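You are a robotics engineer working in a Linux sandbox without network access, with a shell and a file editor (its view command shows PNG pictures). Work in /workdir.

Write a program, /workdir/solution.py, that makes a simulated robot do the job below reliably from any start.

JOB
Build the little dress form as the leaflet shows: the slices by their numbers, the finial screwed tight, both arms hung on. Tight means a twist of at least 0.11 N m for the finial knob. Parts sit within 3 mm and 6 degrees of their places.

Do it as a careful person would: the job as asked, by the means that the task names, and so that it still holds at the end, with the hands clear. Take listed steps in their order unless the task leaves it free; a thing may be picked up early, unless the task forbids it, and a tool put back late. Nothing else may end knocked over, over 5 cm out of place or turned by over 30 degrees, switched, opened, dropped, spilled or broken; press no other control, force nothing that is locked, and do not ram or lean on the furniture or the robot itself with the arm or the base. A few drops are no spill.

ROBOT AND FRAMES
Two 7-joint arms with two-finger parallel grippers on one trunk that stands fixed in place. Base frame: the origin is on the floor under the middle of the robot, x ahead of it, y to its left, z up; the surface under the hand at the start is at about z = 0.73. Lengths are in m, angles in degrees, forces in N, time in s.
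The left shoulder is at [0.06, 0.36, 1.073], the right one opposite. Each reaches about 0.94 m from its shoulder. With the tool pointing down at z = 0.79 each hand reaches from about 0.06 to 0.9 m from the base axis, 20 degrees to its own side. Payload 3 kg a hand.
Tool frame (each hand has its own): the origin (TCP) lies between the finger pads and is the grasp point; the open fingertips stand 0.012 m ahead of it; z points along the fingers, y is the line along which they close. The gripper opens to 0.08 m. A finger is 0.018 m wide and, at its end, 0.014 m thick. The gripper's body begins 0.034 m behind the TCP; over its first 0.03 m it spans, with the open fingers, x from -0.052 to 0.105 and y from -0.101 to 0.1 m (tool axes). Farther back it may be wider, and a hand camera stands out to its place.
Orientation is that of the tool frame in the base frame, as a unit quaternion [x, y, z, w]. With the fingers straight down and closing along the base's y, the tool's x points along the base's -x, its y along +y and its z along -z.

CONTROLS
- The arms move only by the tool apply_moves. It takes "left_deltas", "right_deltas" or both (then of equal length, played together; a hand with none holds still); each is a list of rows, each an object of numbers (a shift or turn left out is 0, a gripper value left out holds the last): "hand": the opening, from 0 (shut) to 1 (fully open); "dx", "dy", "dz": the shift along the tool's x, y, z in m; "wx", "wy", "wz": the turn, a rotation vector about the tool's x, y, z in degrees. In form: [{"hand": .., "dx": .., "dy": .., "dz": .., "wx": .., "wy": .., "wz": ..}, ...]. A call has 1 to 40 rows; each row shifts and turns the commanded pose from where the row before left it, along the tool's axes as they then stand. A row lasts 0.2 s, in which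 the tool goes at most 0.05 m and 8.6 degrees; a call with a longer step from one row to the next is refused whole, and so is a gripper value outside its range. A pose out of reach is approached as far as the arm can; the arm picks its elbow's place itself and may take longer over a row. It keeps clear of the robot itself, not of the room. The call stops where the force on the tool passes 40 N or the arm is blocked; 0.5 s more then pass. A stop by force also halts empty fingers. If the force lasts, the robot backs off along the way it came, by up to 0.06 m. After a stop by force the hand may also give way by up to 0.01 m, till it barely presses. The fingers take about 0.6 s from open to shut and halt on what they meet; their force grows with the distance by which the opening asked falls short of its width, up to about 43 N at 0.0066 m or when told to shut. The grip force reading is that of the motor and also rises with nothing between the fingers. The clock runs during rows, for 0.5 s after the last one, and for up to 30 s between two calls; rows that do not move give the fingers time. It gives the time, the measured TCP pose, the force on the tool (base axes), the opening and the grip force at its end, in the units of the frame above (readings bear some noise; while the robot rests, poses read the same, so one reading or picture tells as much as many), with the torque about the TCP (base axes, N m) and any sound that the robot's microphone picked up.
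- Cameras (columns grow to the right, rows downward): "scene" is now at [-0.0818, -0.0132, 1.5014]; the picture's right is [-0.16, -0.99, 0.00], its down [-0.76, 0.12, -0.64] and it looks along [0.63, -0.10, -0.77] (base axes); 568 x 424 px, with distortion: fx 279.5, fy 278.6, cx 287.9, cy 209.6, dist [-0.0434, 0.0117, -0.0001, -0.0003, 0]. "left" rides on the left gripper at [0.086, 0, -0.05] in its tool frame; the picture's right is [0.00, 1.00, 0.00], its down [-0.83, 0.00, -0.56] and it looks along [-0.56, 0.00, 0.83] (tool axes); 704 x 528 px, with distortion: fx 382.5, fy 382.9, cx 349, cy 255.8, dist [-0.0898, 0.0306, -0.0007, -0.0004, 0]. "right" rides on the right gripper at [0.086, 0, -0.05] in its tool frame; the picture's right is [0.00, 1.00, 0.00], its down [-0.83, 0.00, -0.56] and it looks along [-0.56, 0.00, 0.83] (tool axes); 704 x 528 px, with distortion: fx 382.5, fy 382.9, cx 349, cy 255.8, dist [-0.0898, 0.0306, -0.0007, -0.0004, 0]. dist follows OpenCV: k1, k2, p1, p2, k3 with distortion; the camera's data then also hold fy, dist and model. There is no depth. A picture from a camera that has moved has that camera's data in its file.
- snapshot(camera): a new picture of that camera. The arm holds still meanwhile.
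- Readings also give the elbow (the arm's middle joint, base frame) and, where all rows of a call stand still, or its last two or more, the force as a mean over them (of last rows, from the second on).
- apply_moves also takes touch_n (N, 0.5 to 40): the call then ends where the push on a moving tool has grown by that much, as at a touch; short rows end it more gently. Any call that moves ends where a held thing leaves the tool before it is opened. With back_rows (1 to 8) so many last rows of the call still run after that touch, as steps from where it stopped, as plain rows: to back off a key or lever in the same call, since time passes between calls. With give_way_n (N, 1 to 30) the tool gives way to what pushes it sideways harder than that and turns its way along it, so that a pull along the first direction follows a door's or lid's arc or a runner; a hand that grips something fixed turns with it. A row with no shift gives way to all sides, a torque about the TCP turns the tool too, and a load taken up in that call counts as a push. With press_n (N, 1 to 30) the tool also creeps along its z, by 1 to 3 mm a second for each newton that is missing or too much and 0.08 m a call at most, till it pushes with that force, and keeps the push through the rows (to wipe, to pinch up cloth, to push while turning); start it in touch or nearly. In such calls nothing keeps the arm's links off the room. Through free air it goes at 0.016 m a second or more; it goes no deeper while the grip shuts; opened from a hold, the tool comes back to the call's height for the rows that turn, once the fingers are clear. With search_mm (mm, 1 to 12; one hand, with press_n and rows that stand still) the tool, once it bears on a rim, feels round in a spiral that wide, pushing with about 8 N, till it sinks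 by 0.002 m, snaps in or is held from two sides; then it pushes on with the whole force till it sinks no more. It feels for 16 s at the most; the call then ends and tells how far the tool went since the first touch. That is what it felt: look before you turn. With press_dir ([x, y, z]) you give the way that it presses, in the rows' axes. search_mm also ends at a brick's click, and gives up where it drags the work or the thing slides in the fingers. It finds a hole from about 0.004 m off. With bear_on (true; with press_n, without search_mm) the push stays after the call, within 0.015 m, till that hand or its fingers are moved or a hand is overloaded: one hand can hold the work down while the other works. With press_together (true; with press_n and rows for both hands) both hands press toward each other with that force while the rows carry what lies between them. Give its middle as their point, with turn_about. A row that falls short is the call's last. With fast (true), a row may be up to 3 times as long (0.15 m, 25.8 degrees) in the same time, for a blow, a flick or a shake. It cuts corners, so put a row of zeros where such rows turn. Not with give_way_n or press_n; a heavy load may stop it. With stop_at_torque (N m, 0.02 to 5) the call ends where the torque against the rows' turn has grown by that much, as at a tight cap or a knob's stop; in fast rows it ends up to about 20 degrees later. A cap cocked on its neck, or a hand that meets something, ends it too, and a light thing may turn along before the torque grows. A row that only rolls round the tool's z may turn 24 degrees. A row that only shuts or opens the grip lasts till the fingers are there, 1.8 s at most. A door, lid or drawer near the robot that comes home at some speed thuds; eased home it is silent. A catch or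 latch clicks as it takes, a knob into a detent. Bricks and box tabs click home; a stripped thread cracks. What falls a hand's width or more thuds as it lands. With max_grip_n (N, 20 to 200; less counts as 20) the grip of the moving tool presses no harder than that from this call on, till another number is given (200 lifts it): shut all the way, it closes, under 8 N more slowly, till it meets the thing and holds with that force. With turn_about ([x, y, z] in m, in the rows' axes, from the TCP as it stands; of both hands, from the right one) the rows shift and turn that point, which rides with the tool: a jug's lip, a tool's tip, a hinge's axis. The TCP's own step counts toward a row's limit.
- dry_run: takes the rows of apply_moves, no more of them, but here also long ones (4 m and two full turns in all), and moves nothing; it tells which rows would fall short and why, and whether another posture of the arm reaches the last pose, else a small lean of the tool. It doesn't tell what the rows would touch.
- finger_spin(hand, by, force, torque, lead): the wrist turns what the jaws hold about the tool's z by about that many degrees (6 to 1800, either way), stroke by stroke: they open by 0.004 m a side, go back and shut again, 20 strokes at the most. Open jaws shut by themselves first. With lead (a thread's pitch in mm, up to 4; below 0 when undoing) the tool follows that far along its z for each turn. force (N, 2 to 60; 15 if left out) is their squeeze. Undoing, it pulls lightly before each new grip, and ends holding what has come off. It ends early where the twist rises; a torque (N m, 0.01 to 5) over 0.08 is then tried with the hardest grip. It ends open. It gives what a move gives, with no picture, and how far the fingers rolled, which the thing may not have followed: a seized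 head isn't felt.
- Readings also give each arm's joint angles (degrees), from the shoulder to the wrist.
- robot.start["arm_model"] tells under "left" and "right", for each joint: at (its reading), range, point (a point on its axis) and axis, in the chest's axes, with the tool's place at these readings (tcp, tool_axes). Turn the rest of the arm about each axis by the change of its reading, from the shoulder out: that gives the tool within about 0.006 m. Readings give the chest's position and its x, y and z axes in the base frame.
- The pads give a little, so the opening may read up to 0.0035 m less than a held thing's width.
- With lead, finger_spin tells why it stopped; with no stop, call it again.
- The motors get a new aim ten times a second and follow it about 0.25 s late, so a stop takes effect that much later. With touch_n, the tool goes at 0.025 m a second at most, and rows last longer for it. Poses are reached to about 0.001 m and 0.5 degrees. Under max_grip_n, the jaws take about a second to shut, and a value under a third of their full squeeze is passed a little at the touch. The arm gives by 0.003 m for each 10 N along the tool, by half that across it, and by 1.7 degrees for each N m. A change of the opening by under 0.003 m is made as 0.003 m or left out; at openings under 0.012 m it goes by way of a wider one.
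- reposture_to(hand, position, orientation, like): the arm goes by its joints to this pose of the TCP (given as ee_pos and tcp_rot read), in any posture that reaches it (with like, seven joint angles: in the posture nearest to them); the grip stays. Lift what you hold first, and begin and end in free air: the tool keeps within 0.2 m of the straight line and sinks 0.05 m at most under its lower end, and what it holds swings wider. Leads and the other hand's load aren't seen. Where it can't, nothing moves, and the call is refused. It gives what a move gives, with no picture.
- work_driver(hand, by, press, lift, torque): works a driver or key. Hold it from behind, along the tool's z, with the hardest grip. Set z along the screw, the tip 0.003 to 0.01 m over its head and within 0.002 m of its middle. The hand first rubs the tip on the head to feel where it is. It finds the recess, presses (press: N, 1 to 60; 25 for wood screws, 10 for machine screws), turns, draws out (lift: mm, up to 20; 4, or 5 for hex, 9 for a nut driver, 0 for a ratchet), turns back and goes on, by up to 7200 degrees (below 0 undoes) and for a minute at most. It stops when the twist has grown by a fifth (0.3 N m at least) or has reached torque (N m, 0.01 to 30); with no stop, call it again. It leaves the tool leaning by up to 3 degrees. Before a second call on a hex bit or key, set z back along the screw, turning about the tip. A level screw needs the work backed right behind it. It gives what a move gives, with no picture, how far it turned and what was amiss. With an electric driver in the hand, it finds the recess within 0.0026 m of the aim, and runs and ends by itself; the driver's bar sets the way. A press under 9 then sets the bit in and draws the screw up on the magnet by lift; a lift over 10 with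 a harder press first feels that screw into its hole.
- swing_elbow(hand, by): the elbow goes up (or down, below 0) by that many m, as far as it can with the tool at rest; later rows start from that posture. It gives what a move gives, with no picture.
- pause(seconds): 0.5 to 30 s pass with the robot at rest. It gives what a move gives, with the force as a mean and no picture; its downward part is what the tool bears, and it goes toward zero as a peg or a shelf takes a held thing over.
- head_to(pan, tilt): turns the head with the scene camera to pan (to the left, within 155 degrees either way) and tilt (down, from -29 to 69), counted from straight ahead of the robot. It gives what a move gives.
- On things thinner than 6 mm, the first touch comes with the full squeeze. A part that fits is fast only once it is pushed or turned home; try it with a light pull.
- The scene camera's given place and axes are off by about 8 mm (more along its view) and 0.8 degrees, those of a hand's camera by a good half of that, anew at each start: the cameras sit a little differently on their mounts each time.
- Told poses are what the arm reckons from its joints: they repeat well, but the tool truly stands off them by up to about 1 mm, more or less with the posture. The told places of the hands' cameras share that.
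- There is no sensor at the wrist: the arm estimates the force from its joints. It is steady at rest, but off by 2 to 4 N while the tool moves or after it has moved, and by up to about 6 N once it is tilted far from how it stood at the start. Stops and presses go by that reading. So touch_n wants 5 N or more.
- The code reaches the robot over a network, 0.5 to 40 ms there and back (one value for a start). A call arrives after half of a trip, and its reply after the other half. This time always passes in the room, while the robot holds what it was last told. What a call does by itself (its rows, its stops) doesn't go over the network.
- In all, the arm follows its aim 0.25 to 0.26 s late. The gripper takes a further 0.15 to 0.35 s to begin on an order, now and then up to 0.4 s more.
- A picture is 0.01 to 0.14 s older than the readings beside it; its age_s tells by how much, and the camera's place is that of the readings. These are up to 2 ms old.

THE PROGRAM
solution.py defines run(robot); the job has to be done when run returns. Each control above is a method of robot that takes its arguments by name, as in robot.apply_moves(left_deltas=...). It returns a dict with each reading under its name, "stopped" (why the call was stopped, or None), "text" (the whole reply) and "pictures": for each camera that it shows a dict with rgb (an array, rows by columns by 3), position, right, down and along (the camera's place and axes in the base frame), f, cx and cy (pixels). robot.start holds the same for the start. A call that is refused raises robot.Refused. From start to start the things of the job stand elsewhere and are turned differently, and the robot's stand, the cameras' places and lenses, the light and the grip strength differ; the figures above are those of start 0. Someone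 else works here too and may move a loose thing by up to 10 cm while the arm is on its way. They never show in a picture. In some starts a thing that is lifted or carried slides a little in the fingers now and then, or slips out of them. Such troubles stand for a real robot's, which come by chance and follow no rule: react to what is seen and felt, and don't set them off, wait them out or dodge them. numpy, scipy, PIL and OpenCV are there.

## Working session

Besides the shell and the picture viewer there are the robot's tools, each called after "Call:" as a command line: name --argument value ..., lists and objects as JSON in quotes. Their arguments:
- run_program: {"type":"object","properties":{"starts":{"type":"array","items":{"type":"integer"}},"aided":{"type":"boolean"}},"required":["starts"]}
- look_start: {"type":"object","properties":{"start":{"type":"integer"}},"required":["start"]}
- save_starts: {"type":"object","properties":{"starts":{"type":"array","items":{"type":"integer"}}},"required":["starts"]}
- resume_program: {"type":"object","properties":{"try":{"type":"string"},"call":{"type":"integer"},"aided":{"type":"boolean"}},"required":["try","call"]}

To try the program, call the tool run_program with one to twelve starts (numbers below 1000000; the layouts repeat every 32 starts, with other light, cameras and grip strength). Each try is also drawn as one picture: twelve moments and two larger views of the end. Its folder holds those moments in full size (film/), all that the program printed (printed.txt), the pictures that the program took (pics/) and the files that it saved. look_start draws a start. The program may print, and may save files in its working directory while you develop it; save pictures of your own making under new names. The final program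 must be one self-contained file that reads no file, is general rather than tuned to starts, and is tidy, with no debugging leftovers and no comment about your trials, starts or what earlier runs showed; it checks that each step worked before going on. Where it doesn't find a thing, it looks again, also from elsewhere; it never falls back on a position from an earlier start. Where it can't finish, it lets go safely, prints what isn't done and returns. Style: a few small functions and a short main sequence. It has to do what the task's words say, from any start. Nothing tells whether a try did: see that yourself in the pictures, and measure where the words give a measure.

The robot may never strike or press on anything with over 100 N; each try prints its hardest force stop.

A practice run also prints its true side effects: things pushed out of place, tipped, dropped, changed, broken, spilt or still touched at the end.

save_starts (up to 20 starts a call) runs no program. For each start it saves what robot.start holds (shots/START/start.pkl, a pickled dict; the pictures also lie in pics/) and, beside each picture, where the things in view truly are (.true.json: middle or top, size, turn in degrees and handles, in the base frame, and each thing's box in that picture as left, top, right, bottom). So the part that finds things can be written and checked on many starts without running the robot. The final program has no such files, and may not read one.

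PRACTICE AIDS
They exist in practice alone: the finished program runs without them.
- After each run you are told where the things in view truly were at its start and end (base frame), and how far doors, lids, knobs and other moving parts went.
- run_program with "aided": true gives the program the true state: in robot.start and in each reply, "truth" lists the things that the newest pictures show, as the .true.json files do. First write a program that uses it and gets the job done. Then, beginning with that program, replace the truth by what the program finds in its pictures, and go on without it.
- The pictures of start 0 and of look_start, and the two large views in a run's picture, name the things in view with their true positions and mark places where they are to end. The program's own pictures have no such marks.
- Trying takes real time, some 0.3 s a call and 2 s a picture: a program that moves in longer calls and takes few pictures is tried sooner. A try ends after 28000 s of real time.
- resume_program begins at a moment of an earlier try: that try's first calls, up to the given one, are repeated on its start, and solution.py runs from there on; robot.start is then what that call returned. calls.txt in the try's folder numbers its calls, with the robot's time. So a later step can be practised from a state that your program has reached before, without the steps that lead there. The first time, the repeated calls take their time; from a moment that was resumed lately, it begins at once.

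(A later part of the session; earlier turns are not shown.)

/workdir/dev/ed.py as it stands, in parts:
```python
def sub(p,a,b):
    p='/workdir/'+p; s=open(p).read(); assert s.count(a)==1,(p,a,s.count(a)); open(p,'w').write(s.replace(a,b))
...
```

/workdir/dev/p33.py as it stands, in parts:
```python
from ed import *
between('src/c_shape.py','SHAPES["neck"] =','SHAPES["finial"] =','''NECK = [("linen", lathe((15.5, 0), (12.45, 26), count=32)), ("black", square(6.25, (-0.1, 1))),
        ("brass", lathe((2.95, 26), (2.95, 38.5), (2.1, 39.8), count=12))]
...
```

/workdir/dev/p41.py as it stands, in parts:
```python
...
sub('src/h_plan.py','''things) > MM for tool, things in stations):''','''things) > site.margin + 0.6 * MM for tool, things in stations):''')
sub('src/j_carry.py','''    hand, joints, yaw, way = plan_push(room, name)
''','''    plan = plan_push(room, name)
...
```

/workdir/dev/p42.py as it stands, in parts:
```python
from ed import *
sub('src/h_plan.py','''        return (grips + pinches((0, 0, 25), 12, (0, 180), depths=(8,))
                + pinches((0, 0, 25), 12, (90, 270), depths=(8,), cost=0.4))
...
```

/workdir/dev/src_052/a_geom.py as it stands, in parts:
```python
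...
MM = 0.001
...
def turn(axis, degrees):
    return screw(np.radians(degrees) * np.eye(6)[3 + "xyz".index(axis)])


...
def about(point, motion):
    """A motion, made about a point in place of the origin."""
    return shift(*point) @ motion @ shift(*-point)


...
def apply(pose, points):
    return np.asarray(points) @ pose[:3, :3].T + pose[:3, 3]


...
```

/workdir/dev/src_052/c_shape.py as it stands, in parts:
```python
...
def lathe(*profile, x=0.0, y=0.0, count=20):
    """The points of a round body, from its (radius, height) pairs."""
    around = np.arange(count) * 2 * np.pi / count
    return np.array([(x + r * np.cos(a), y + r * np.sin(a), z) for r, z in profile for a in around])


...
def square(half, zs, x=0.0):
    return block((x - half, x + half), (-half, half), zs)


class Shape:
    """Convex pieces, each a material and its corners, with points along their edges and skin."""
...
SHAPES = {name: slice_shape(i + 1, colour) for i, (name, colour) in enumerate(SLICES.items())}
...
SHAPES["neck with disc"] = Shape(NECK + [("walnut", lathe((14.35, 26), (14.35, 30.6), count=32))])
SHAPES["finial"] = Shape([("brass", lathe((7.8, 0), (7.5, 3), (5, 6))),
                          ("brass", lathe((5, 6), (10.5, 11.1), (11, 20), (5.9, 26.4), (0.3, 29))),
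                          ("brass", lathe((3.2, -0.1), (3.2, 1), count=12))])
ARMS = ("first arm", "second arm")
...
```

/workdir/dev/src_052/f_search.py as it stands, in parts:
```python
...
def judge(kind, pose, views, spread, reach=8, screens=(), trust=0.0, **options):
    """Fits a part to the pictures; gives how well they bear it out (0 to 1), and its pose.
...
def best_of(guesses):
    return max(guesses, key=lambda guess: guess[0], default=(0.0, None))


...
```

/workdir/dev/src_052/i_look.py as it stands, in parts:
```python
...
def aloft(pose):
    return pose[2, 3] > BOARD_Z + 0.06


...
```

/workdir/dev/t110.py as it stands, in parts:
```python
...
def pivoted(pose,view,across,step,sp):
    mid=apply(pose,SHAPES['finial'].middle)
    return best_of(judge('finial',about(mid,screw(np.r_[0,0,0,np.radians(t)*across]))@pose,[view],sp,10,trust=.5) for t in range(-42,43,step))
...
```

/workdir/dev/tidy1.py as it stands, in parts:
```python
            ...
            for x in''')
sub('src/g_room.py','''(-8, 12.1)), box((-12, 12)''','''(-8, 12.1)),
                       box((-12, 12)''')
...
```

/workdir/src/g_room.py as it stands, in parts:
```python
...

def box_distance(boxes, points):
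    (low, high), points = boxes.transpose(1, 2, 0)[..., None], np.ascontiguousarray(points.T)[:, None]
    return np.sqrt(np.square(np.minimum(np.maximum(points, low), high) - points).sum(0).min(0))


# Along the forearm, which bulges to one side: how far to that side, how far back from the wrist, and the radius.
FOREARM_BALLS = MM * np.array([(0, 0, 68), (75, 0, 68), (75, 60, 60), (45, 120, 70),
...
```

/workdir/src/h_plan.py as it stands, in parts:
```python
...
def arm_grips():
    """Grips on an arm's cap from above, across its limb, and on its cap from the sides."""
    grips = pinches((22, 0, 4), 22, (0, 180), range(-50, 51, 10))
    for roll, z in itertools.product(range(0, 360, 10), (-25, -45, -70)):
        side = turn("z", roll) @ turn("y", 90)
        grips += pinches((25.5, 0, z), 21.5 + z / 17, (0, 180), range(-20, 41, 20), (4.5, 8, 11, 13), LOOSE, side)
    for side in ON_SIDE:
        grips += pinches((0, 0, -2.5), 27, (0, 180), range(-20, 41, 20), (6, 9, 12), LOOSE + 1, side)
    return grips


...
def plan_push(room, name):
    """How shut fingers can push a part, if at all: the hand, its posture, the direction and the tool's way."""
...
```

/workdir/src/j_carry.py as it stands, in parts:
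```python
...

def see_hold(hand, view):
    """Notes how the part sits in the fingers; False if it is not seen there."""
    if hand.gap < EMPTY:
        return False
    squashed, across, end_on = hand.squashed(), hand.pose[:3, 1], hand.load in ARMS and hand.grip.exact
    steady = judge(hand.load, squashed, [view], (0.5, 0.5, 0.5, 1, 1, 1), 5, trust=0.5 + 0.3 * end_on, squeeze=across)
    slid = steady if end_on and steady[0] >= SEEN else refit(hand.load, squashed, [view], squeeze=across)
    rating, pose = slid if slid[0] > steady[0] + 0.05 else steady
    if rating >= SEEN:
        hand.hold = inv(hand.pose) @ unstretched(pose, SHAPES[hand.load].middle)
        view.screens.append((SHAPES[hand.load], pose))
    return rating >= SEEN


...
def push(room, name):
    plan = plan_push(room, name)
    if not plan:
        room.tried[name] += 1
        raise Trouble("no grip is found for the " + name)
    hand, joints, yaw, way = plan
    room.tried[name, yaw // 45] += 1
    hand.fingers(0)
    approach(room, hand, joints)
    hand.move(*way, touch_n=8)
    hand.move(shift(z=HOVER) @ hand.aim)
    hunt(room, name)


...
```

```bash
cd /workdir; cat src/k_build.py src/l_main.py; cat dev/z_dev.py
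```

```text
# ---------------------------------------------------------------- building

CARRIERS = {**dict(zip(list(SEATS)[1:], SEATS)), "finial": "neck", **dict.fromkeys(ARMS, "shoulder")}
RIMS = {"neck": 3 * MM, "disc": 8 * MM, "finial": 1.5 * MM, **dict.fromkeys(ARMS, 6.5 * MM)}
TWIST = 0.2


def seats(room, name):
    """The poses in which a part can sit on the form."""
    seat = room.places[CARRIERS[name]] @ inv(SEATS[CARRIERS[name]]) @ SEATS[name]
    return [seat @ turn("z", yaw) for yaw in range(0, 360, 90)] if name == "neck" else twins(name, seat)


def sight(room, name, view, yaws=(0,)):
    """Notes just where a part of the form is; the neck, if it shows too faintly, by the disc on it."""
    spread, others = (2, 2, 1, 0.1, 0.1, 0.1 if name in ROUND else 2), room.things(name)
    rating, pose = best_of(judge(name, room.places[name] @ turn("z", yaw), [view], spread, 12, others, 0.6)
                           for yaw in yaws)
    if rating < SEEN and name == "neck" and "disc" in room.mounted:
        rating, pose = judge("neck with disc", room.places[name], [view], spread, 12, room.things(name, "disc"), 0.6)
    if rating < SEEN:
        raise Trouble("the %s is not seen on the form" % name)
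    room.places[name] = placed(turn("z", heading(pose[:3, 0])), pose[:3, 3])


def find_form(room):
    """Looks whether the form has been moved, by its topmost oval part."""
    name = [part for part in room.mounted if part == "stand" or part in SLICES][-1]
    last = room.places[name]
    views, board = look_around(room, last[:3, 3])
    if judge(name, last, views, (2, 2, 1, 1, 1, 4), 10, room.things(name), 0.5)[0] < SEEN:
        level = placed(board, np.r_[last[:2, 3], board[2, 3] + SEATS[name][2, 3]])
        rating, pose = search(name, views, grid_around(level, 0.15, 0.15), level)
        if rating >= SEEN:
            yaw = wrap(heading(pose[:3, 0]) - heading(last[:3, 0]), 180)
            now = placed(last @ turn("z", yaw), np.r_[pose[:2, 3], last[2, 3]])
            room.places.update({part: now @ inv(last) @ room.places[part] for part in room.mounted})


def see_from_side(room, hand):
    """Notes how the arm sits in the fingers, as the other hand's camera sees it beside the shoulder."""
    view, shoulder, axes = room.other(hand).look(), room.places["shoulder"], room.places["shoulder"][:3, :3]
    view.screens += hand.finger_shapes()
    held = best_of(judge(hand.load, hand.pose @ turn("y", tilt) @ hand.hold, [view], (4, 0.3, 4, 0.5, 5, 0.5), 16,
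                         room.things(), 0.5, axes=axes) for tilt in (0, -8, 8, -16, 16))
    seen = judge("shoulder", shoulder, [view], (2, 0.3, 2, 0.1, 0.1, 0.1), 12, room.things("shoulder"), 0.5, axes=axes)
    if min(held[0], seen[0]) >= SEEN:
        hand.hold = inv(hand.pose) @ shoulder @ inv(seen[1]) @ held[1]


def watch(room, hand, seat):
    """Brings an arm over its seat under the eye of the other hand, since it hides its peg from its own."""
    other, start = room.other(hand), hand.aim
    for joints in side_views(room, other, seat)[:8]:
        with contextlib.suppress(Trouble):
            travel(room, other, joints)
            break
    for pose in way_to(hand.load, seat)[:2]:
        hand.move(pose @ inv(hand.hold))
        see_from_side(room, hand)
    try:
        park(room, other)
    except Trouble:
        hand.move(start)
        park(room, other)


def vantage(room, hand, name):
    """A pose near the hand's present one from which it sees much of a part of the form, past what it holds."""
    view, obstacles, options = check_hold(hand), room.obstacles(), []
    for far, yaw, up in itertools.product((0.035, 0, 0.07), range(0, 360, 45), (0.02, 0)):
        step = shift(*far * turn("z", heading(view.pose[:3, 1]) + yaw)[:3, 0] + up * UP)
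        joints = hand.postures([hand.aim, step @ hand.aim])[0]
        if joints is not None and room.posture_clearance(hand.forward(joints[1]), hand.gap, obstacles) > 5 * MM:
            others = [(shape, inv(step) @ pose) for shape, pose in room.things(name)]
            options.append((len(view.outline(SHAPES[name], inv(step) @ room.places[name], others)[0]), step @ hand.aim))
    return next((pose for count, pose in options if count >= 0.8 * best_of(options)[0]), hand.aim)


def line_up(room, hand):
    """Holds the part just over its seat, looking at both; gives the seat and the tool's way to it."""
    name = hand.load
    site = Site(room, name, seats(room, name), -MM)
    reach = site.reach(hand, hand.grip._replace(pose=inv(hand.hold))) or site.reach(hand, hand.grip)
    if not reach:
        raise Trouble("the %s cannot be brought to its seat" % name)
    approach(room, hand, reach.joints)
    if name not in ARMS:
        hand.move(vantage(room, hand, CARRIERS[name]))
    sight(room, CARRIERS[name], check_hold(hand))
    seat = min(seats(room, name), key=lambda seat: apart(seat, reach.pose))
    if name in ARMS:
        watch(room, hand, seat)
    else:
        hand.move(*(pose @ inv(hand.hold) for pose in way_to(name, seat)[:2]))
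        check_hold(hand)
    way = [pose @ inv(hand.hold) for pose in way_to(name, seat)]
    hand.move(way[1], rest=2)
    return seat, way


def drop_on(hand, way):
    """Loosens the grip at the tips of the pegs, so that the squashed slice springs back and slides down."""
    hand.move(shift(z=5.5 * MM) @ way[2], step=2 * MM, rest=2, touch_n=6)
    hand.fingers(hand.grip.width + 2 * MM)
    hand.move(shift(z=-3 * MM) @ way[2], step=2 * MM, touch_n=7)
    hand.move(shift(z=3 * MM) @ hand.aim)


def push_on(hand, way):
    """Lowers the part, and feels for the way in if it stops on the rim; True if it went in."""
    hand.move(shift(z=-2 * MM) @ way[2], step=2 * MM, touch_n=6)
    if (hand.pose - way[2])[2, 3] > RIMS[hand.load]:
        slanted = {"press_dir": (-hand.pose[2, :3]).tolist()} if angle(hand.pose[:3, 2], -UP) > 4 else {}
        hand.move(rest=4, press_n=10, search_mm=2, **slanted)
    return (hand.pose - way[2])[2, 3] <= RIMS[hand.load]


def fit_on(room, hand):
    """Puts the held part on the form and lets go; gives its seat."""
    for _ in range(3):
        if hand.load == "neck":
            find_socket(room, hand)
        seat, way = line_up(room, hand)
        if hand.load in SLICES:
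            drop_on(hand, way)
        if hand.load in SLICES or push_on(hand, way):
            release(room, hand, way[1::-1])
            return seat
        hand.move(*way[1::-1])
    raise Trouble("the %s does not find its way in" % hand.load)


def find_socket(room, hand):
    """Notes how the neck's square socket is turned in the fingers; the other hand's camera looks at it."""
    meet(room, hand, [[turn("z", yaw) @ turn("x", 12) @ turn("z", roll) @ shift(z=-0.19) @ inv(MOUNT)]
                      for yaw in range(0, 360, 45) for roll in range(0, 360, 45)])
    view, ring = room.other(hand).look(), lathe(*[(radius, 0) for radius in (6.5, 7.2, 7.9, 8.6)], count=72) * MM
    pose = fit(SHAPES["neck"], hand.squashed(), [view], (3, 3, 3, 1, 1, 1), 10, squeeze=hand.pose[:3, 1])[0]
    brightness = view.sample(view.project(apply(pose, ring))).sum(1)
    squareness = brightness @ np.exp(4j * np.arctan2(ring[:, 1], ring[:, 0])) / brightness.sum()
    if abs(squareness) < 0.1:
        raise Trouble("the neck's socket is not seen")
    yaw = turn("z", np.angle(squareness, deg=True) / 4)
    hand.hold, hand.grip = hand.hold @ yaw, hand.grip._replace(pose=inv(yaw) @ hand.grip.pose)


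def is_seated(room, name, seat, hand):
    """Sees whether a part sits at its seat: from above, and in doubt from the side, as an arm needs it."""
    views, middle = [], apply(seat, SHAPES[name].middle)
    outward = heading(middle - hand.shoulder)
    broadside = outward + wrap(heading(seat[:3, 1]) - outward, 180)
    for yaw in (None, broadside, outward)[name in ARMS:]:
        views += [hand.look()] if yaw is None else look_from(room, hand, middle, 0.2, yaw, 40)
        rating, pose = refit(name, seat, views, screens=room.things(name)) if views else (0, None)
        if rating >= SEEN:
            skew = max(angle(pose[:3, axis], seat[:3, axis]) for axis in ((2,) if name in ROUND else (0, 2)))
            seated = (abs(pose - seat)[:3, 3] < (4 * MM, 4 * MM, 2 * MM)).all() and skew < 5
            room.places[name] = seat if seated else pose
            if seated or (rating > CERTAIN and skew > 8):
                return seated
    return False


def mount(room, name):
    """Fetches a part and fits it to the form."""
    if name in room.begun:
        hunt(room, name)
    room.begun.add(name)
    if name in ARMS:
        straighten(room)
    hand = fetch(room, name, seats(room, name))
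    if not is_seated(room, name, fit_on(room, hand), hand):
        raise Trouble("the %s did not go into its place" % name)
    room.mounted.append(name)


def come_over(room, name, **options):
    """Brings an open hand over a round part of the form, with room to spare around the fingers if that can be had."""
    roomy = Site(room, name, twins(name, room.places[name]), 3 * MM)
    reaches = cheapest(roomy, **options) or cheapest(lying(room, name), **options)
    if not reaches:
        raise Trouble("the %s is out of reach" % name)
    reaches[0].hand.fingers(0.08)
    approach(room, reaches[0].hand, reaches[0].joints)
    return reaches[0]


def tighten(room):
    """Screws the finial down till the twist is reached."""
    hand, grip, pose, _, _ = come_over(room, "finial", suits=lambda grip: grip.cost == 0)
    sight(room, "neck", hand.look())
    seat = placed(pose, seats(room, "finial")[0][:3, 3] - THREAD * UP)
    way = [shift(z=2 * MM) @ step @ grip.pose for step in way_to("finial", seat)]
    straddle(hand, grip, way)
    for _ in range(6):
        tight = hand.spin(by=1800, lead=1, torque=TWIST)
        hand.move(placed(hand.pose, way[0 if tight else 2][:3, 3]))
        if tight:
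            break
    if not (tight and is_seated(room, "finial", seat, hand)):
        raise Trouble("the finial did not go down tight")


def slack(room, hand, yaws):
    """The shift and the turn that would bring the shoulder squarely over the stand; None if it is there."""
    sight(room, "shoulder", hand.look(), yaws)
    # The close look at the bare stand is the most exact one, as long as the stand has stayed there.
    bare, shoulder = hand.board @ room.bare_stand, room.places["shoulder"]
    stand = bare if apart(bare, room.places["stand"]) < 6 * MM else room.places["stand"]
    way, twist = (stand - shoulder)[:3, 3] * (1, 1, 0), wrap(heading(stand[:3, 0]) - heading(shoulder[:3, 0]))
    return (way, twist) if norm(way) > 1.2 * MM or abs(twist) > 1.2 else None


def straighten(room):
    """The slices shift and wind up within the play of their pegs; brings them back in line by the neck."""
    hand, grip, pose, _, _ = come_over(room, "neck")
    error = slack(room, hand, range(-20, 21, 5))
    if error:
        straddle(hand, grip, [step @ grip.pose for step in way_to("neck", placed(pose, seats(room, "neck")[0][:3, 3]))])
        hand.fingers(0, max_grip_n=20)
        for _ in range(5):
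            (way, twist), axis, start = error, room.places["shoulder"][:3, 3], hand.aim
            # Turned too far and back, a wound-up stack shares the turn out among its joints.
            yaws = np.r_[0:abs(twist) + 13:3, abs(twist) + np.r_[12:-1:-3]] if abs(twist) > 6 else [abs(twist)]
            hand.move(*(shift(*way) @ about(axis, turn("z", np.sign(twist) * yaw)) @ start for yaw in yaws))
            room.places["shoulder"] = shift(*way) @ room.places["shoulder"] @ turn("z", twist)
            error = slack(room, hand, (-5, 0, 5))
            if not error:
                break
        hand.fingers(grip.width + PLAY)
        hand.move(shift(z=HOVER) @ hand.pose, step=0.01)
    if error and abs(error[1]) > 3:
        raise Trouble("the slices stay twisted")


# ---------------------------------------------------------------- the job

def place_stand(room):
    """Has a close look at the stand, and moves it if the arms could not be hung on where it is."""
    for _ in range(4):
        top = apply(room.places["stand"], SEATS["hem"][:3, 3])
        hand = min(room.hands, key=lambda hand: norm(top - hand.shoulder))
        views = look_from(room, hand, top, 0.17, heading(top - hand.shoulder), 55)
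        if not spot(room, "stand", views, hand.board, 0.15):
            hunt(room, "stand")
        elif serves(room, room.places["stand"]):
            room.bare_stand = inv(hand.board) @ room.places["stand"]
            room.mounted.append("stand")
            return
        else:
            move_part(room, "stand", *plan_stand(room))
    raise Trouble("the stand could not be brought within reach")


def make_room(room):
    """Moves the parts that could not be taken straight to the form, while that is not yet in the way."""
    stand = room.places["stand"]
    for name in (*SLICES, *ROUND):
        for _ in range(3):
            nearer = shift(*0.012 * (unit((room.places[name] - stand)[:3, 3]) + UP)) @ stand
            future = built_up_to(room, name, stand)
            start, goal = lying(built_up_to(room, name, nearer), name), Site(future, name, seats(future, name))
            reaches = not plan_fetch(start, goal) and plan_stopover(room, name, goal)
            if not reaches:
                break
            move_part(room, name, *reaches)


def free_hands(room):
    for hand in room.hands:
        if hand.load:
            set_aside(room, hand)
        hand.fingers(0.08)


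def persist(room, step):
    """Does a step; after trouble, frees the hands, looks at the form and starts the step afresh."""
    for attempt in range(ATTEMPTS):
        try:
            if attempt:
                free_hands(room)
            if attempt > 1 and room.mounted:
                find_form(room)
            return step(room)
        except (Trouble, room.robot.Refused) as trouble:
            print("Trouble:", trouble)
    raise Trouble("no attempt worked")


def stand_clear(room):
    free_hands(room)
    approach(room, room.hands[0], room.hands[0].rest)


def mounting(*names):
    return {"mounting the " + name: functools.partial(mount, name=name) for name in names}


ATTEMPTS = 6
STEPS = {"finding the parts": survey, "placing the stand": place_stand, "making room around the stand": make_room,
         **mounting(*SLICES, "neck", "disc", "finial"), "tightening the finial": tighten,
         **mounting(*ARMS), "straightening the form": straighten}


def run(robot):
    room, undone = Room(robot), list(STEPS)
    with contextlib.suppress(Trouble):
        while undone:
            persist(room, STEPS[undone[0]])
            undone.pop(0)
    with contextlib.suppress(Trouble):
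        persist(room, stand_clear)
    print("Not done: " + ", ".join(undone) if undone else "The dress form is built.")


# ================================================================ dev wrapper
import pickle, os, time, sys, json, traceback
np.set_printoptions(suppress=True, precision=2, linewidth=220)
T0 = time.time(); LOG = open("log.txt", "w"); NOW = dict(n=0, truth={}, room=None, t=0)
def log(*a): print("[%d]" % NOW["n"], *a, file=LOG, flush=True)
def six(a, b, m=np.zeros(3)): a, b = unstretched(a, m), unstretched(b, m); return np.r_[(apply(a, m) - apply(b, m)) * 1e3, np.degrees(unscrew(a @ inv(b))[3:])].round(2)
KEY = {'neck': 'form neck', 'disc': 'neck disc', 'stand': 'dress form stand', 'first arm': 'form arm', 'second arm': 'form arm', 'leaflet': 'dress form leaflet'}
def tdiff(name, pose):
    c = [t for t in NOW["truth"].get("last", []) if t["name"].startswith(KEY.get(name, name))]
    if not c or pose is None: return ""
    m = apply(pose, SHAPES[name].middle); t = min(c, key=lambda t: norm(m - t["centre"]))
    return "T %s yaw %.1f tilt %.1f/%s" % (((m - t["centre"]) * 1e3).round(1), wrap(heading(pose[:3, 0]) - t["yaw"]), angle(pose[:3, 2], UP), t["tilt"])
class Proxy:
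    def __init__(s, r): s.r, s.start, s.Refused = r, r.start, r.Refused
    def __getattr__(s, k):
        def f(**kw):
            NOW["n"] += 1
            try: r = getattr(s.r, k)(**kw)
            except s.r.Refused as e: NOW["n"] -= 1; log("REFUSED", k, str(e)[:300]); raise
            if k == "snapshot": NOW["truth"]["last"] = r.get("truth") or []; NOW["pic"] = r["pictures"][kw["camera"]]
            NOW["t"] = r.get("time", NOW["t"])
            x = [l[:260] for l in r["text"].split("\n") if l and not l.startswith(("right_", "left_", "chest", "head", "time", "stops so", "left joints", "right joints"))]
            if x and k != "snapshot": log("  ", k, " | ".join(x))
            return r
        return f
def wrapf(name, after=None, before=None, cls=None):
    f = getattr(cls, name) if cls else globals()[name]
    def g(*a, **k):
        if before: before(*a, **k)
        r = f(*a, **k)
        if after: after(r, *a, **k)
        return r
    setattr(cls, name, g) if cls else globals().__setitem__(name, g)
def F(h): return "F%s M%s gap %.1f/%.0f" % (np.array(h.reply[h.side + "_ft_force"]), np.array(h.reply[h.side + "_wrist_torque"]), h.gap * 1e3, h.reply[h.side + "_grip_force"])
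wrapf("move", lambda r, h, *g, **k: log("  move", h.side[0], {a: b for a, b in k.items() if a not in ("step", "rest")}, "err", six(h.pose, g[-1] if g else h.aim), F(h)), cls=Hand)
wrapf("fingers", lambda r, h, gap, **k: log("  fingers %.0f" % (gap * 1e3), k, F(h)) if gap < .079 else None, cls=Hand)
wrapf("travel", lambda r, room, h, q: log("  travel", h.side[0], q.round(), "dq %.1f" % abs(h.joints - q).max(), "t %.0f" % NOW["t"]))
def state(room): return dict(n=NOW["n"], places=dict(room.places), board=room.board, floor=room.floor, extra={k: v for k, v in room.__dict__.items() if k not in ("places", "board", "floor", "hands", "robot")},
    hands=[{k: v for k, v in h.__dict__.items() if k not in ("robot", "reply")} for h in room.hands])
def save_view(v, h):
    os.makedirs("v", exist_ok=True); p = dict(NOW["pic"]); p["rgb"] = cv2.imencode(".png", p["rgb"])[1]
    pickle.dump(dict(pic=p, pose=v.pose, cast=v.cast, side=h.side, tool=h.pose, gap=h.gap, state=plain(state(NOW["room"])), truth=NOW["truth"]["last"]), open("v/%d.pkl" % NOW["n"], "wb"))
def plain(s):
    for h in s["hands"]: h["grip"] = h["grip"] and tuple(h["grip"])
    return s
wrapf("look", lambda v, h: save_view(v, h), cls=Hand)
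DEPTH = [0]
def _s(*a, **k): DEPTH[0] += 1
def _e(r, kind, *a, **k): DEPTH[0] -= 1; log("  search", kind, "%.2f" % r[0], tdiff(kind, r[1]))
wrapf("search", _e, _s)
wrapf("judge", lambda r, kind, pose, *a, **k: DEPTH[0] or log("  judge", kind, "%.2f" % r[0], six(r[1], pose, SHAPES[kind].middle), tdiff(kind, r[1])))
def gd(r): return "%s w%.0f tilt %.0f cost %.2f" % (r.hand.side, r.grip.width * 1e3, np.degrees(np.arcsin((r.pose @ r.grip.pose)[2, 0])), r.cost + r.grip.cost)
wrapf("take", None, lambda room, name, r: log("TAKE", name, gd(r)))
wrapf("put_down", None, lambda room, r: log("PUT", r.pose[:3, 3], gd(r)))
wrapf("hunt", None, lambda room, name: log("HUNT", name))
wrapf("spin", lambda r, h, **k: log("  spin", r, repr(h.stopped), F(h)), cls=Hand)
wrapf("push_on", lambda r, h, way: log("HEIGHT", ((h.pose - way[2])[:3, 3] * 1e3).round(1)))
wrapf("drop_on", lambda r, h, way: log("HEIGHT", ((h.pose - way[2])[:3, 3] * 1e3).round(1)))
wrapf("is_seated", lambda r, room, name, *a: log("SEATED", name, r))
wrapf("see_hold", lambda r, h, *v: log("  hold", (unscrew(h.hold @ h.grip.pose) * [1e3, 1e3, 1e3, 57.3, 57.3, 57.3]).round(2)))
def mark(tag):
    log("MARK", tag, "real %.0f" % (time.time() - T0)); pickle.dump(plain(state(NOW["room"])), open("state_%d.pkl" % NOW["n"], "wb"))
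def restore(room, path):
    s = pickle.load(open(path, "rb")); room.places, room.board, room.floor = s["places"], s["board"], s["floor"]; room.__dict__.update(s["extra"])
    for h, d in zip(room.hands, s["hands"]): h.__dict__.update(d); h.grip = h.grip and Grip(*h.grip)
    NOW["n"] = s.get("n", 42)
def start(robot, path=None):
    robot = Proxy(robot); room = NOW["room"] = Room(robot)
    if path: restore(room, path)
    return robot, room
_assume = Hand.assume
def _a(h, q, *a):
    q0 = h.joints
    try: _assume(h, q, *a)
    except Exception:
        log("ASSUME FAIL from", q0, "want", q.round(1), "got", h.joints, "stopped", h.stopped, six(h.pose, h.forward(q)[2])); raise
Hand.assume = _a

def guarded(f):
    def g(robot):
        try: f(robot)
        except Exception:
            log(traceback.format_exc()); print("EXC", repr(sys.exc_info()[1])[:200], "call", NOW["n"])
    return g
wrapf("refit", lambda r, kind, pose, *a, **k: (DEPTH.__setitem__(0, DEPTH[0] - 1), log("  refit", kind, "%.2f" % r[0], "s %.3f" % np.linalg.det(r[1]), six(r[1], pose, SHAPES[kind].middle), tdiff(kind, r[1]))), _s)
wrapf("slack", lambda r, *a: log("SLACK", r and ((r[0] * 1e3).round(1), round(r[1], 1))))
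wrapf("see_from_side", lambda r, room, h: log("  sidehold", (unscrew(h.hold @ h.grip.pose) * [1e3, 1e3, 1e3, 57.3, 57.3, 57.3]).round(2)))
wrapf("push", None, lambda room, name: log("PRINT PUSH", name))
wrapf("clings", lambda r, h: r and log("PRINT CLINGS"))
```

```bash
cd /workdir/dev; cat t106.py; echo -----; cat t110.py; echo -----; cat core.py; echo ----; cat ed.py; cat mk.sh; cat e_full.py; ls ../runs | tail -30
```

```text
from core import *
room=load_room('055_start167',683); name='first arm'
print(room.tried[name], apply(inv(room.board),room.places['stand'][:3,3]), room.board[:3,3])
r0=load_room('055_start167',514); P0=r0.places[name]
r1=load_room('055_start167',516) if glob.glob('/workdir/runs/055_start167/v/516.pkl') else None
print(calls('055_start167')[-45:])
for tag,room in (('before',load_room('055_start167',514)),('after',load_room('055_start167',520))):
    for h in room.hands: h.joints=h.rest
    print(tag,diff(room.places[name],room.board@HOLDERS[name]))
    S=lying(room,name); G=Site(room,name,seats(room,name)); h=room.hands[1]
    for g in GRIPS[name]:
        if g.exact:
            a,b=S.reach(h,g),G.reach(h,g)
            if a or b: print(round(g.cost,2),(g.pose[:3,2]).round(2),g.pose[:3,1].round(),bool(a),bool(b),'' if a else why(S,h,g),'' if b else why(G,h,g))
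-----
from core import *
D=[d for d in pickle.load(open('finial_hold.pkl','rb')) if d['truth']['tilt']<=1]
S={d['run']:d for d in D}; D=list(S.values())
OLD=SHAPES['finial']
NEW=Shape([("brass", lathe((7.9, 0), (7.9, 3), (5.6, 6),count=24)),("brass", lathe((5.6, 6), (10.7, 11.2), (11.1, 20.4), (6.3, 26.4), (0.3, 29),count=24)),("brass", lathe((3.2, -0.1), (3.2, 1), count=12))])
RING=Shape([("brass", lathe((7.9, 0), (7.9, 3), (5.6, 6),count=24)),("brass", lathe((5.6, 6), (10.7, 11.2),count=24)),("brass", lathe((10.7, 11.2), (11.1, 20.4), (6.3, 26.4), (0.3, 29),count=24)),("brass", lathe((3.2, -0.1), (3.2, 1), count=12))])
def multi(hand,view):
    across=hand.pose[:3,1]; start=hand.squashed(); mid=apply(start,SHAPES['finial'].middle)
    steady = judge('finial', start, [view], (0.5, 0.5, 0.5, 1, 1, 1), 5, trust=0.5)
    fits=[judge('finial',about(mid,screw(np.r_[0,0,0,np.radians(t)*across]))@start,[view],(.7,.7,.7,5,5,5),10,trust=.5) for t in range(-40,41,10)]
    slid=best_of(fits)
    if slid[0]<.65: slid=best_of([slid,refit('finial',start,[view])])
    r,p= slid if slid[0]>steady[0]+.05 else steady
    hand.hold=inv(hand.pose)@p; return r
def pivoted(pose,view,across,step,sp):
    mid=apply(pose,SHAPES['finial'].middle)
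    return best_of(judge('finial',about(mid,screw(np.r_[0,0,0,np.radians(t)*across]))@pose,[view],sp,10,trust=.5) for t in range(-42,43,step))
def mk(step,sp,gain):
  def f(hand,view):
    across=hand.pose[:3,1]; start=hand.squashed()
    best = judge('finial', start, [view], (0.5, 0.5, 0.5, 1, 1, 1), 5, trust=0.5)
    slid=refit('finial',start,[view],squeeze=across)
    for c in (pivoted(start,view,across,step,sp),pivoted(slid[1],view,across,step,sp)):
        if c[0]>best[0]+gain: best=c
    hand.hold=inv(hand.pose)@unstretched(best[1],SHAPES['finial'].middle); return best[0]
  return f
def cur(hand,view): return see_hold(hand,view)
rng=np.random.default_rng(0)
cases=[]
for d in D:
    d['v']=loadv(d['run'],d['n'])['v']; P=d['tool']@d['hold']; d['P']=shift(*d['truth']['centre'])@shift(z=-.0145)@turn('z',heading(P[:3,0]))
    for t in (0,rng.choice([-12.5,12.5]),rng.choice([-30,30]),5):
        mid=apply(d['P'],OLD.middle); e=rng.normal(0,.0005,3); e[2]+=.004*(t==5); e-=d['tool'][:3,1]*(e@d['tool'][:3,1])
        cases.append((d,t,shift(*e)@about(mid,screw(np.r_[0,0,0,np.radians(t)*d['tool'][:3,1]+rng.normal(0,.02,3)]))@d['P']))
for nm,sh,f in [dict(e=('new 6 .03',NEW,mk(6,(.7,.7,.7,5,5,5),.03)),f=('ring 6 .03',RING,mk(6,(.7,.7,.7,5,5,5),.03)),g=('new 6 .02 wide',NEW,mk(6,(1,1,1,8,8,8),.02)),h=('ring 6 wide',RING,mk(6,(1,1,1,8,8,8),.02)),a=('old cur',OLD,cur),b=('new cur',NEW,cur),c=('new multi',NEW,multi),d=('ring multi',RING,multi))[k] for k in sys.argv[1]]:
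    SHAPES['finial']=sh; out={0:[],12.5:[],30:[],5:[]}; t0=time.time()
    for d,t,P in cases:
        h=mkhand(d['side']); h.pose=d['tool']; h.gap=d['gap']; h.load='finial'; h.grip=Grip(*d['grip']); h.hold=inv(h.pose)@P; v=d['v']; sc=list(v.screens)
        for _ in range(2): r=f(h,v); v.screens=list(sc)
        Q=h.pose@h.hold; out[abs(t)].append((*((Q-d['P'])[:3,3]*1e3),angle(Q[:3,2],UP),r))
    for k,o in out.items():
        o=np.array(o); lat=norm(o[:,:2],axis=1)
        print(nm,k,'lat',np.percentile(lat,(50,90,100)),'z',np.percentile(o[:,2],(0,10,50,90,100)),'tilt',np.percentile(o[:,3],(50,90,100)),'bad',(o[:,3]>6).sum(),len(o),'r',np.percentile(o[:,4],(0,10,50)),'%.0fs'%(time.time()-t0),flush=True)
-----
import glob,os,pickle,time,sys
_files=[f for f in sorted(glob.glob('/workdir/src/[a-y]_*.py'))]
exec(compile(''.join(open(f).read() for f in _files),'all','exec'))
from mont import mont
np.set_printoptions(suppress=True,precision=2,linewidth=200)
def overlay(v,items,size=None,zoom=None,screens=(),out=600):
    """items: list of (shape,pose[,color])"""
    pts=[v.project(apply(it[1],v.outline(it[0],it[1],screens)[0])) for it in items]
    allp=np.concatenate(pts) if sum(map(len,pts)) else np.array([[0,0],[700,520.]])
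    c=(allp.min(0)+allp.max(0))/2; s=size or np.ptp(allp,axis=0).max()*1.15+16; k=out/s
    A=np.array([[k,0,out/2-k*c[0]],[0,k,out/2-k*c[1]]])
    im=cv2.warpAffine(np.ascontiguousarray(v.rgb[...,::-1]).clip(0,255).astype(np.uint8),A,(out,out),flags=cv2.INTER_CUBIC)
    for it,p in zip(items,pts):
        for q in p: cv2.circle(im,tuple(int(round(x*8)) for x in A@np.r_[q,1]),8,it[2] if len(it)>2 else (255,255,0),-1,cv2.LINE_AA,3)
    return im
def tpose(t,name=None):
    sh=SHAPES[name]
    return shift(*t['centre'])@turn('z',t['yaw'])@shift(*-sh.middle)
def diff(a,b,shape=None):
    m=np.zeros(3) if shape is None else shape.middle
    return np.r_[(apply(a,m)-apply(b,m))*1e3,np.degrees(unscrew(a@inv(b))[3:])]
def tcp(l,h):
    T=shift(*l[h+'_ee_pos']); T[:3,:3]=Rotation.from_quat(l[h+'_tcp_rot']).as_matrix(); return T
def hand_view(h,pic,l,corr=np.eye(4)):
    T=placed(told_pose(pic)@inv(MOUNT),np.array(l[h+'_ee_pos'])); g=l[h+'_finger_gap']/2
    return View(pic,T@MOUNT@corr,None,[(FINGER,T@turn('z',a)@shift(y=g)) for a in (0,180)])
KEY={'neck':'form neck','disc':'neck disc','stand':'dress form stand','arm':'form arm','board':'green work','leaflet':'dress form leaflet'}
def tr(truth,n): return [t for t in truth if t['name'].startswith(KEY.get(n,n))]
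STARTS=[1,4,5,8,9,11,15,16,20,25,26,28]
def old_survey(s):
    out,truth=pickle.load(open(f'/workdir/runs/007_start{s}/survey.pkl','rb')); C=pickle.load(open('/workdir/dev/cal.pkl','rb'))[s]
    V=[hand_view(*o,C[o[0]+'c']) for o in out[1:]]; sv=View(out[0][1],told_pose(out[0][1])); B=C['leftB']
    sv.pose=B@inv(fit(SHAPES['board'],find_board([sv]),[sv],(20,20,10,1,1,2))[0])@sv.pose
    for W in (V[:5],V[5:],[sv]):
        c=colour_cast(W,B)
        for v in W: v.cast=c
    return sv,V,B,truth
def loadv(run,n):
    d=pickle.load(open(sorted(glob.glob(f'/workdir/runs/{run}*/v/{n}.pkl'),key=len)[0],'rb')); p=d['pic']; p['rgb']=cv2.imdecode(p['rgb'],1)
    d['v']=View(p,d['pose'],d['cast'],[(FINGER,d['tool']@turn('z',a)@shift(y=d['gap']/2)) for a in (0,180)])
    d['hand']=d['state']['hands'][d['side']=='right']; d['places']=d['state']['places']
    return d
def mkhand(side):
    h=Hand.__new__(Hand); Arm.__init__(h,1 if side=='left' else -1); h.side=side; h.gap=.08; h.load=None; h.joints=h.rest; return h
def mkroom():
    R=Room.__new__(Room); R.hands=[mkhand('left'),mkhand('right')]; R.places,R.mounted,R.tried,R.begun={},[],Counter(),set(); return R
def load_room(run,n):
    f=sorted(glob.glob(f'/workdir/runs/{run}*/state_{n}.pkl'),key=len); s=pickle.load(open(f[0],'rb')) if f else loadv(run,n)['state']; room=mkroom()
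    room.places,room.board,room.floor=s['places'],s['board'],s['floor']; room.__dict__.update(s['extra'])
    for h,d in zip(room.hands,s['hands']): h.__dict__.update(d); h.grip=h.grip and Grip(*h.grip)
    return room
def calls(run): return sorted(int(f[:-4]) for f in os.listdir(sorted(glob.glob(f'/workdir/runs/{run}*/v'),key=len)[0]))
def load_survey(run):
    C=calls(run); H=next(h for h in (loadv(run,n)['state']['hands'] for n in C[8:]) if h[1]['cast'] is not None); V=[]; T={}
    for n in C:
        d=loadv(run,n)
        if d['state']['hands'][1]['cast'] is not None and d['state']['floor']<.8: break
        h=H[d['side']=='right']; v=d['v']; v.pose=d['tool']@h['mount']; v.cast=h['cast']; V.append(v); T.update({t['name']:t for t in d['truth']})
    return V,d['state']['board'],list(T.values())
def why(S,h,g,pose=None):
    R=S.room; pose=S.poses[0] if pose is None else pose; tool=pose@g.pose
    tools=[st@g.pose for st in way_to(S.name,pose)]; boxes=hand_boxes(min(g.width+PLAY,.08)); o={}
    for n,P in R.places.items():
        b=np.c_[apply(P,SHAPES[n].points),np.full(len(SHAPES[n].points),0 if n==S.name else SHAPES[n].spacing)]; fl=R.floor; R.floor=0
        c=[R.hand_clearance(t,boxes,b) for t in tools]; R.floor=fl
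        if min(c)<.008: o[n]=(np.array(c)*1e3).round(1)
    q,st=h.postures(tools)
    return 'z%s floor %.1f %s IK %s arm %s'%(tool[:3,2].round(2),1e3*R.hand_clearance(tools[-1],boxes,np.zeros((0,4))),o,q is not None,q is not None and round(1e3*R.arm_clearance(h.forward(q[-1]),S.others)))
----
def sub(p,a,b):
    p='/workdir/'+p; s=open(p).read(); assert s.count(a)==1,(p,a,s.count(a)); open(p,'w').write(s.replace(a,b))
def between(p,a,b,new):
    p='/workdir/'+p; s=open(p).read(); i=s.index(a); j=s.index(b,i+1) if b else len(s); open(p,'w').write(s[:i]+new+s[j:])
#!/bin/bash
# usage: mk.sh [devfiles...]   -> /workdir/solution.py
cd /workdir/dev; cat ../src/[a-y]_*.py "$@" > /workdir/solution.py
python3 -m py_compile /workdir/solution.py

_init = Room.__init__
def _i(s, robot): _init(s, robot); NOW["room"] = s
Room.__init__ = _i
def _p(room, step): log("STEP", [k for k, v in STEPS.items() if v is step], "t %.0f" % NOW["t"])
wrapf("persist", lambda r, room, step: mark("done"), _p)
_print = print
def print(*a, **k):
    if "file" not in k: log("PRINT", *a)
    if "file" in k or not str(a[0]).startswith("Trouble"): _print(*a, **k)
_run = run
@guarded
def run(robot): _run(Proxy(robot))
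052_start119
052_start120
052_start121
052_start122
052_start123
053_start124
053_start125
053_start126
053_start127
053_start128
053_start129
053_start130
053_start131
053_start132
053_start133
053_start144
053_start152
054_start130
055_start160
055_start161
055_start162
055_start163
055_start164
055_start165
055_start166
055_start167
055_start168
055_start169
055_start170
055_start171
```

```bash
cd /workdir/dev; rm -rf src_055; cp -r ../src src_055; cat > p43.py <<'EOF'
from ed import *
sub('src/g_room.py','''def box_distance(boxes, points):
    (low, high), points = boxes.transpose(1, 2, 0)[..., None], np.ascontiguousarray(points.T)[:, None]
    return np.sqrt(np.square(np.minimum(np.maximum(points, low), high) - points).sum(0).min(0))
''','''def box_distance(boxes, points):
    """How far each point lies from the nearest box; less than nothing inside."""
    (low, high), points = boxes.transpose(1, 2, 0)[..., None], np.ascontiguousarray(points.T)[:, None]
    beyond = np.maximum(low - points, points - high)
    return (np.sqrt(np.square(np.maximum(beyond, 0)).sum(0)) + np.minimum(beyond.max(0), 0)).min(0)
''')
sub('src/j_carry.py','''    plan = plan_push(room, name)
''','''    plan = not aloft(room.places[name]) and plan_push(room, name)
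''')
sub('src/h_plan.py','''(0, 180), range(-50, 51, 10))
    for roll''','''(0, 180), range(-54, 55, 3))
    for roll''')
sub('src/c_shape.py','''SHAPES["finial"] = Shape([("brass", lathe((7.8, 0), (7.5, 3), (5, 6))),
                          ("brass", lathe((5, 6), (10.5, 11.1), (11, 20), (5.9, 26.4), (0.3, 29))),
''','''SHAPES["finial"] = Shape([("brass", lathe((7.9, 0), (7.9, 3), (5.6, 6), count=24)),
                          ("brass", lathe((5.6, 6), (10.7, 11.2), (11.1, 20.4), (6.3, 26.4), (0.3, 29), count=24)),
''')
sub('src/j_carry.py','''def see_hold(hand, view):''','''def pivoted(hand, view):
    """Fits of a small round part that may have pivoted between the pads."""
    middle = apply(hand.hold, SHAPES[hand.load].middle)
    poses = [hand.pose @ about(middle, turn("y", tilt)) @ hand.hold for tilt in range(-40, 41, 10)]
    return [judge(hand.load, pose, [view], (0.7, 0.7, 0.7, 5, 5, 5), 10, trust=0.5) for pose in poses]


def see_hold(hand, view):''')
sub('src/j_carry.py','''    rating, pose = slid if slid[0] > steady[0] + 0.05 else steady
''','''    if hand.load == "finial":
        slid = best_of([slid, *pivoted(hand, view)])
    rating, pose = slid if slid[0] > steady[0] + 0.05 else steady
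''')
sub('src/k_build.py','"finial": 1.5 * MM','"finial": 0.5 * MM')
EOF
python3 p43.py; timeout 550 python3 t110.py bc
```

```text
new cur 0 lat [0.54 1.06 1.79] z [-2.11 -0.72  0.06  0.6   0.97] tilt [0.55 1.03 1.96] bad 0 56 r [1. 1. 1.] 83s
new cur 12.5 lat [0.63 1.57 3.71] z [-1.89 -0.66  0.11  0.63  1.11] tilt [ 0.67  6.04 15.47] bad 6 56 r [1. 1. 1.] 83s
new cur 30 lat [0.68 1.48 5.34] z [-2.1  -0.61  0.09  0.72  0.89] tilt [ 0.63  2.46 10.99] bad 4 56 r [1. 1. 1.] 83s
new cur 5 lat [0.73 2.4  7.82] z [-2.04 -0.58  0.25  0.96  2.28] tilt [ 0.57  5.2  11.51] bad 5 56 r [1. 1. 1.] 83s
new multi 0 lat [0.53 1.05 1.76] z [-2.11 -0.67  0.06  0.6   0.97] tilt [0.65 1.24 2.61] bad 0 56 r [0.5  0.67 0.73] 58s
new multi 12.5 lat [0.62 1.25 3.65] z [-1.9  -0.65  0.09  0.61  1.  ] tilt [ 0.56  2.5  15.48] bad 4 56 r [0.57 0.68 0.74] 58s
new multi 30 lat [0.65 1.31 2.83] z [-2.1  -0.66  0.05  0.57  0.89] tilt [0.62 2.04 8.75] bad 3 56 r [0.56 0.67 0.74] 58s
new multi 5 lat [0.53 1.52 7.58] z [-2.08 -0.61  0.21  0.85  1.49] tilt [0.47 2.74 8.32] bad 2 56 r [0.54 0.64 0.73] 58s
```

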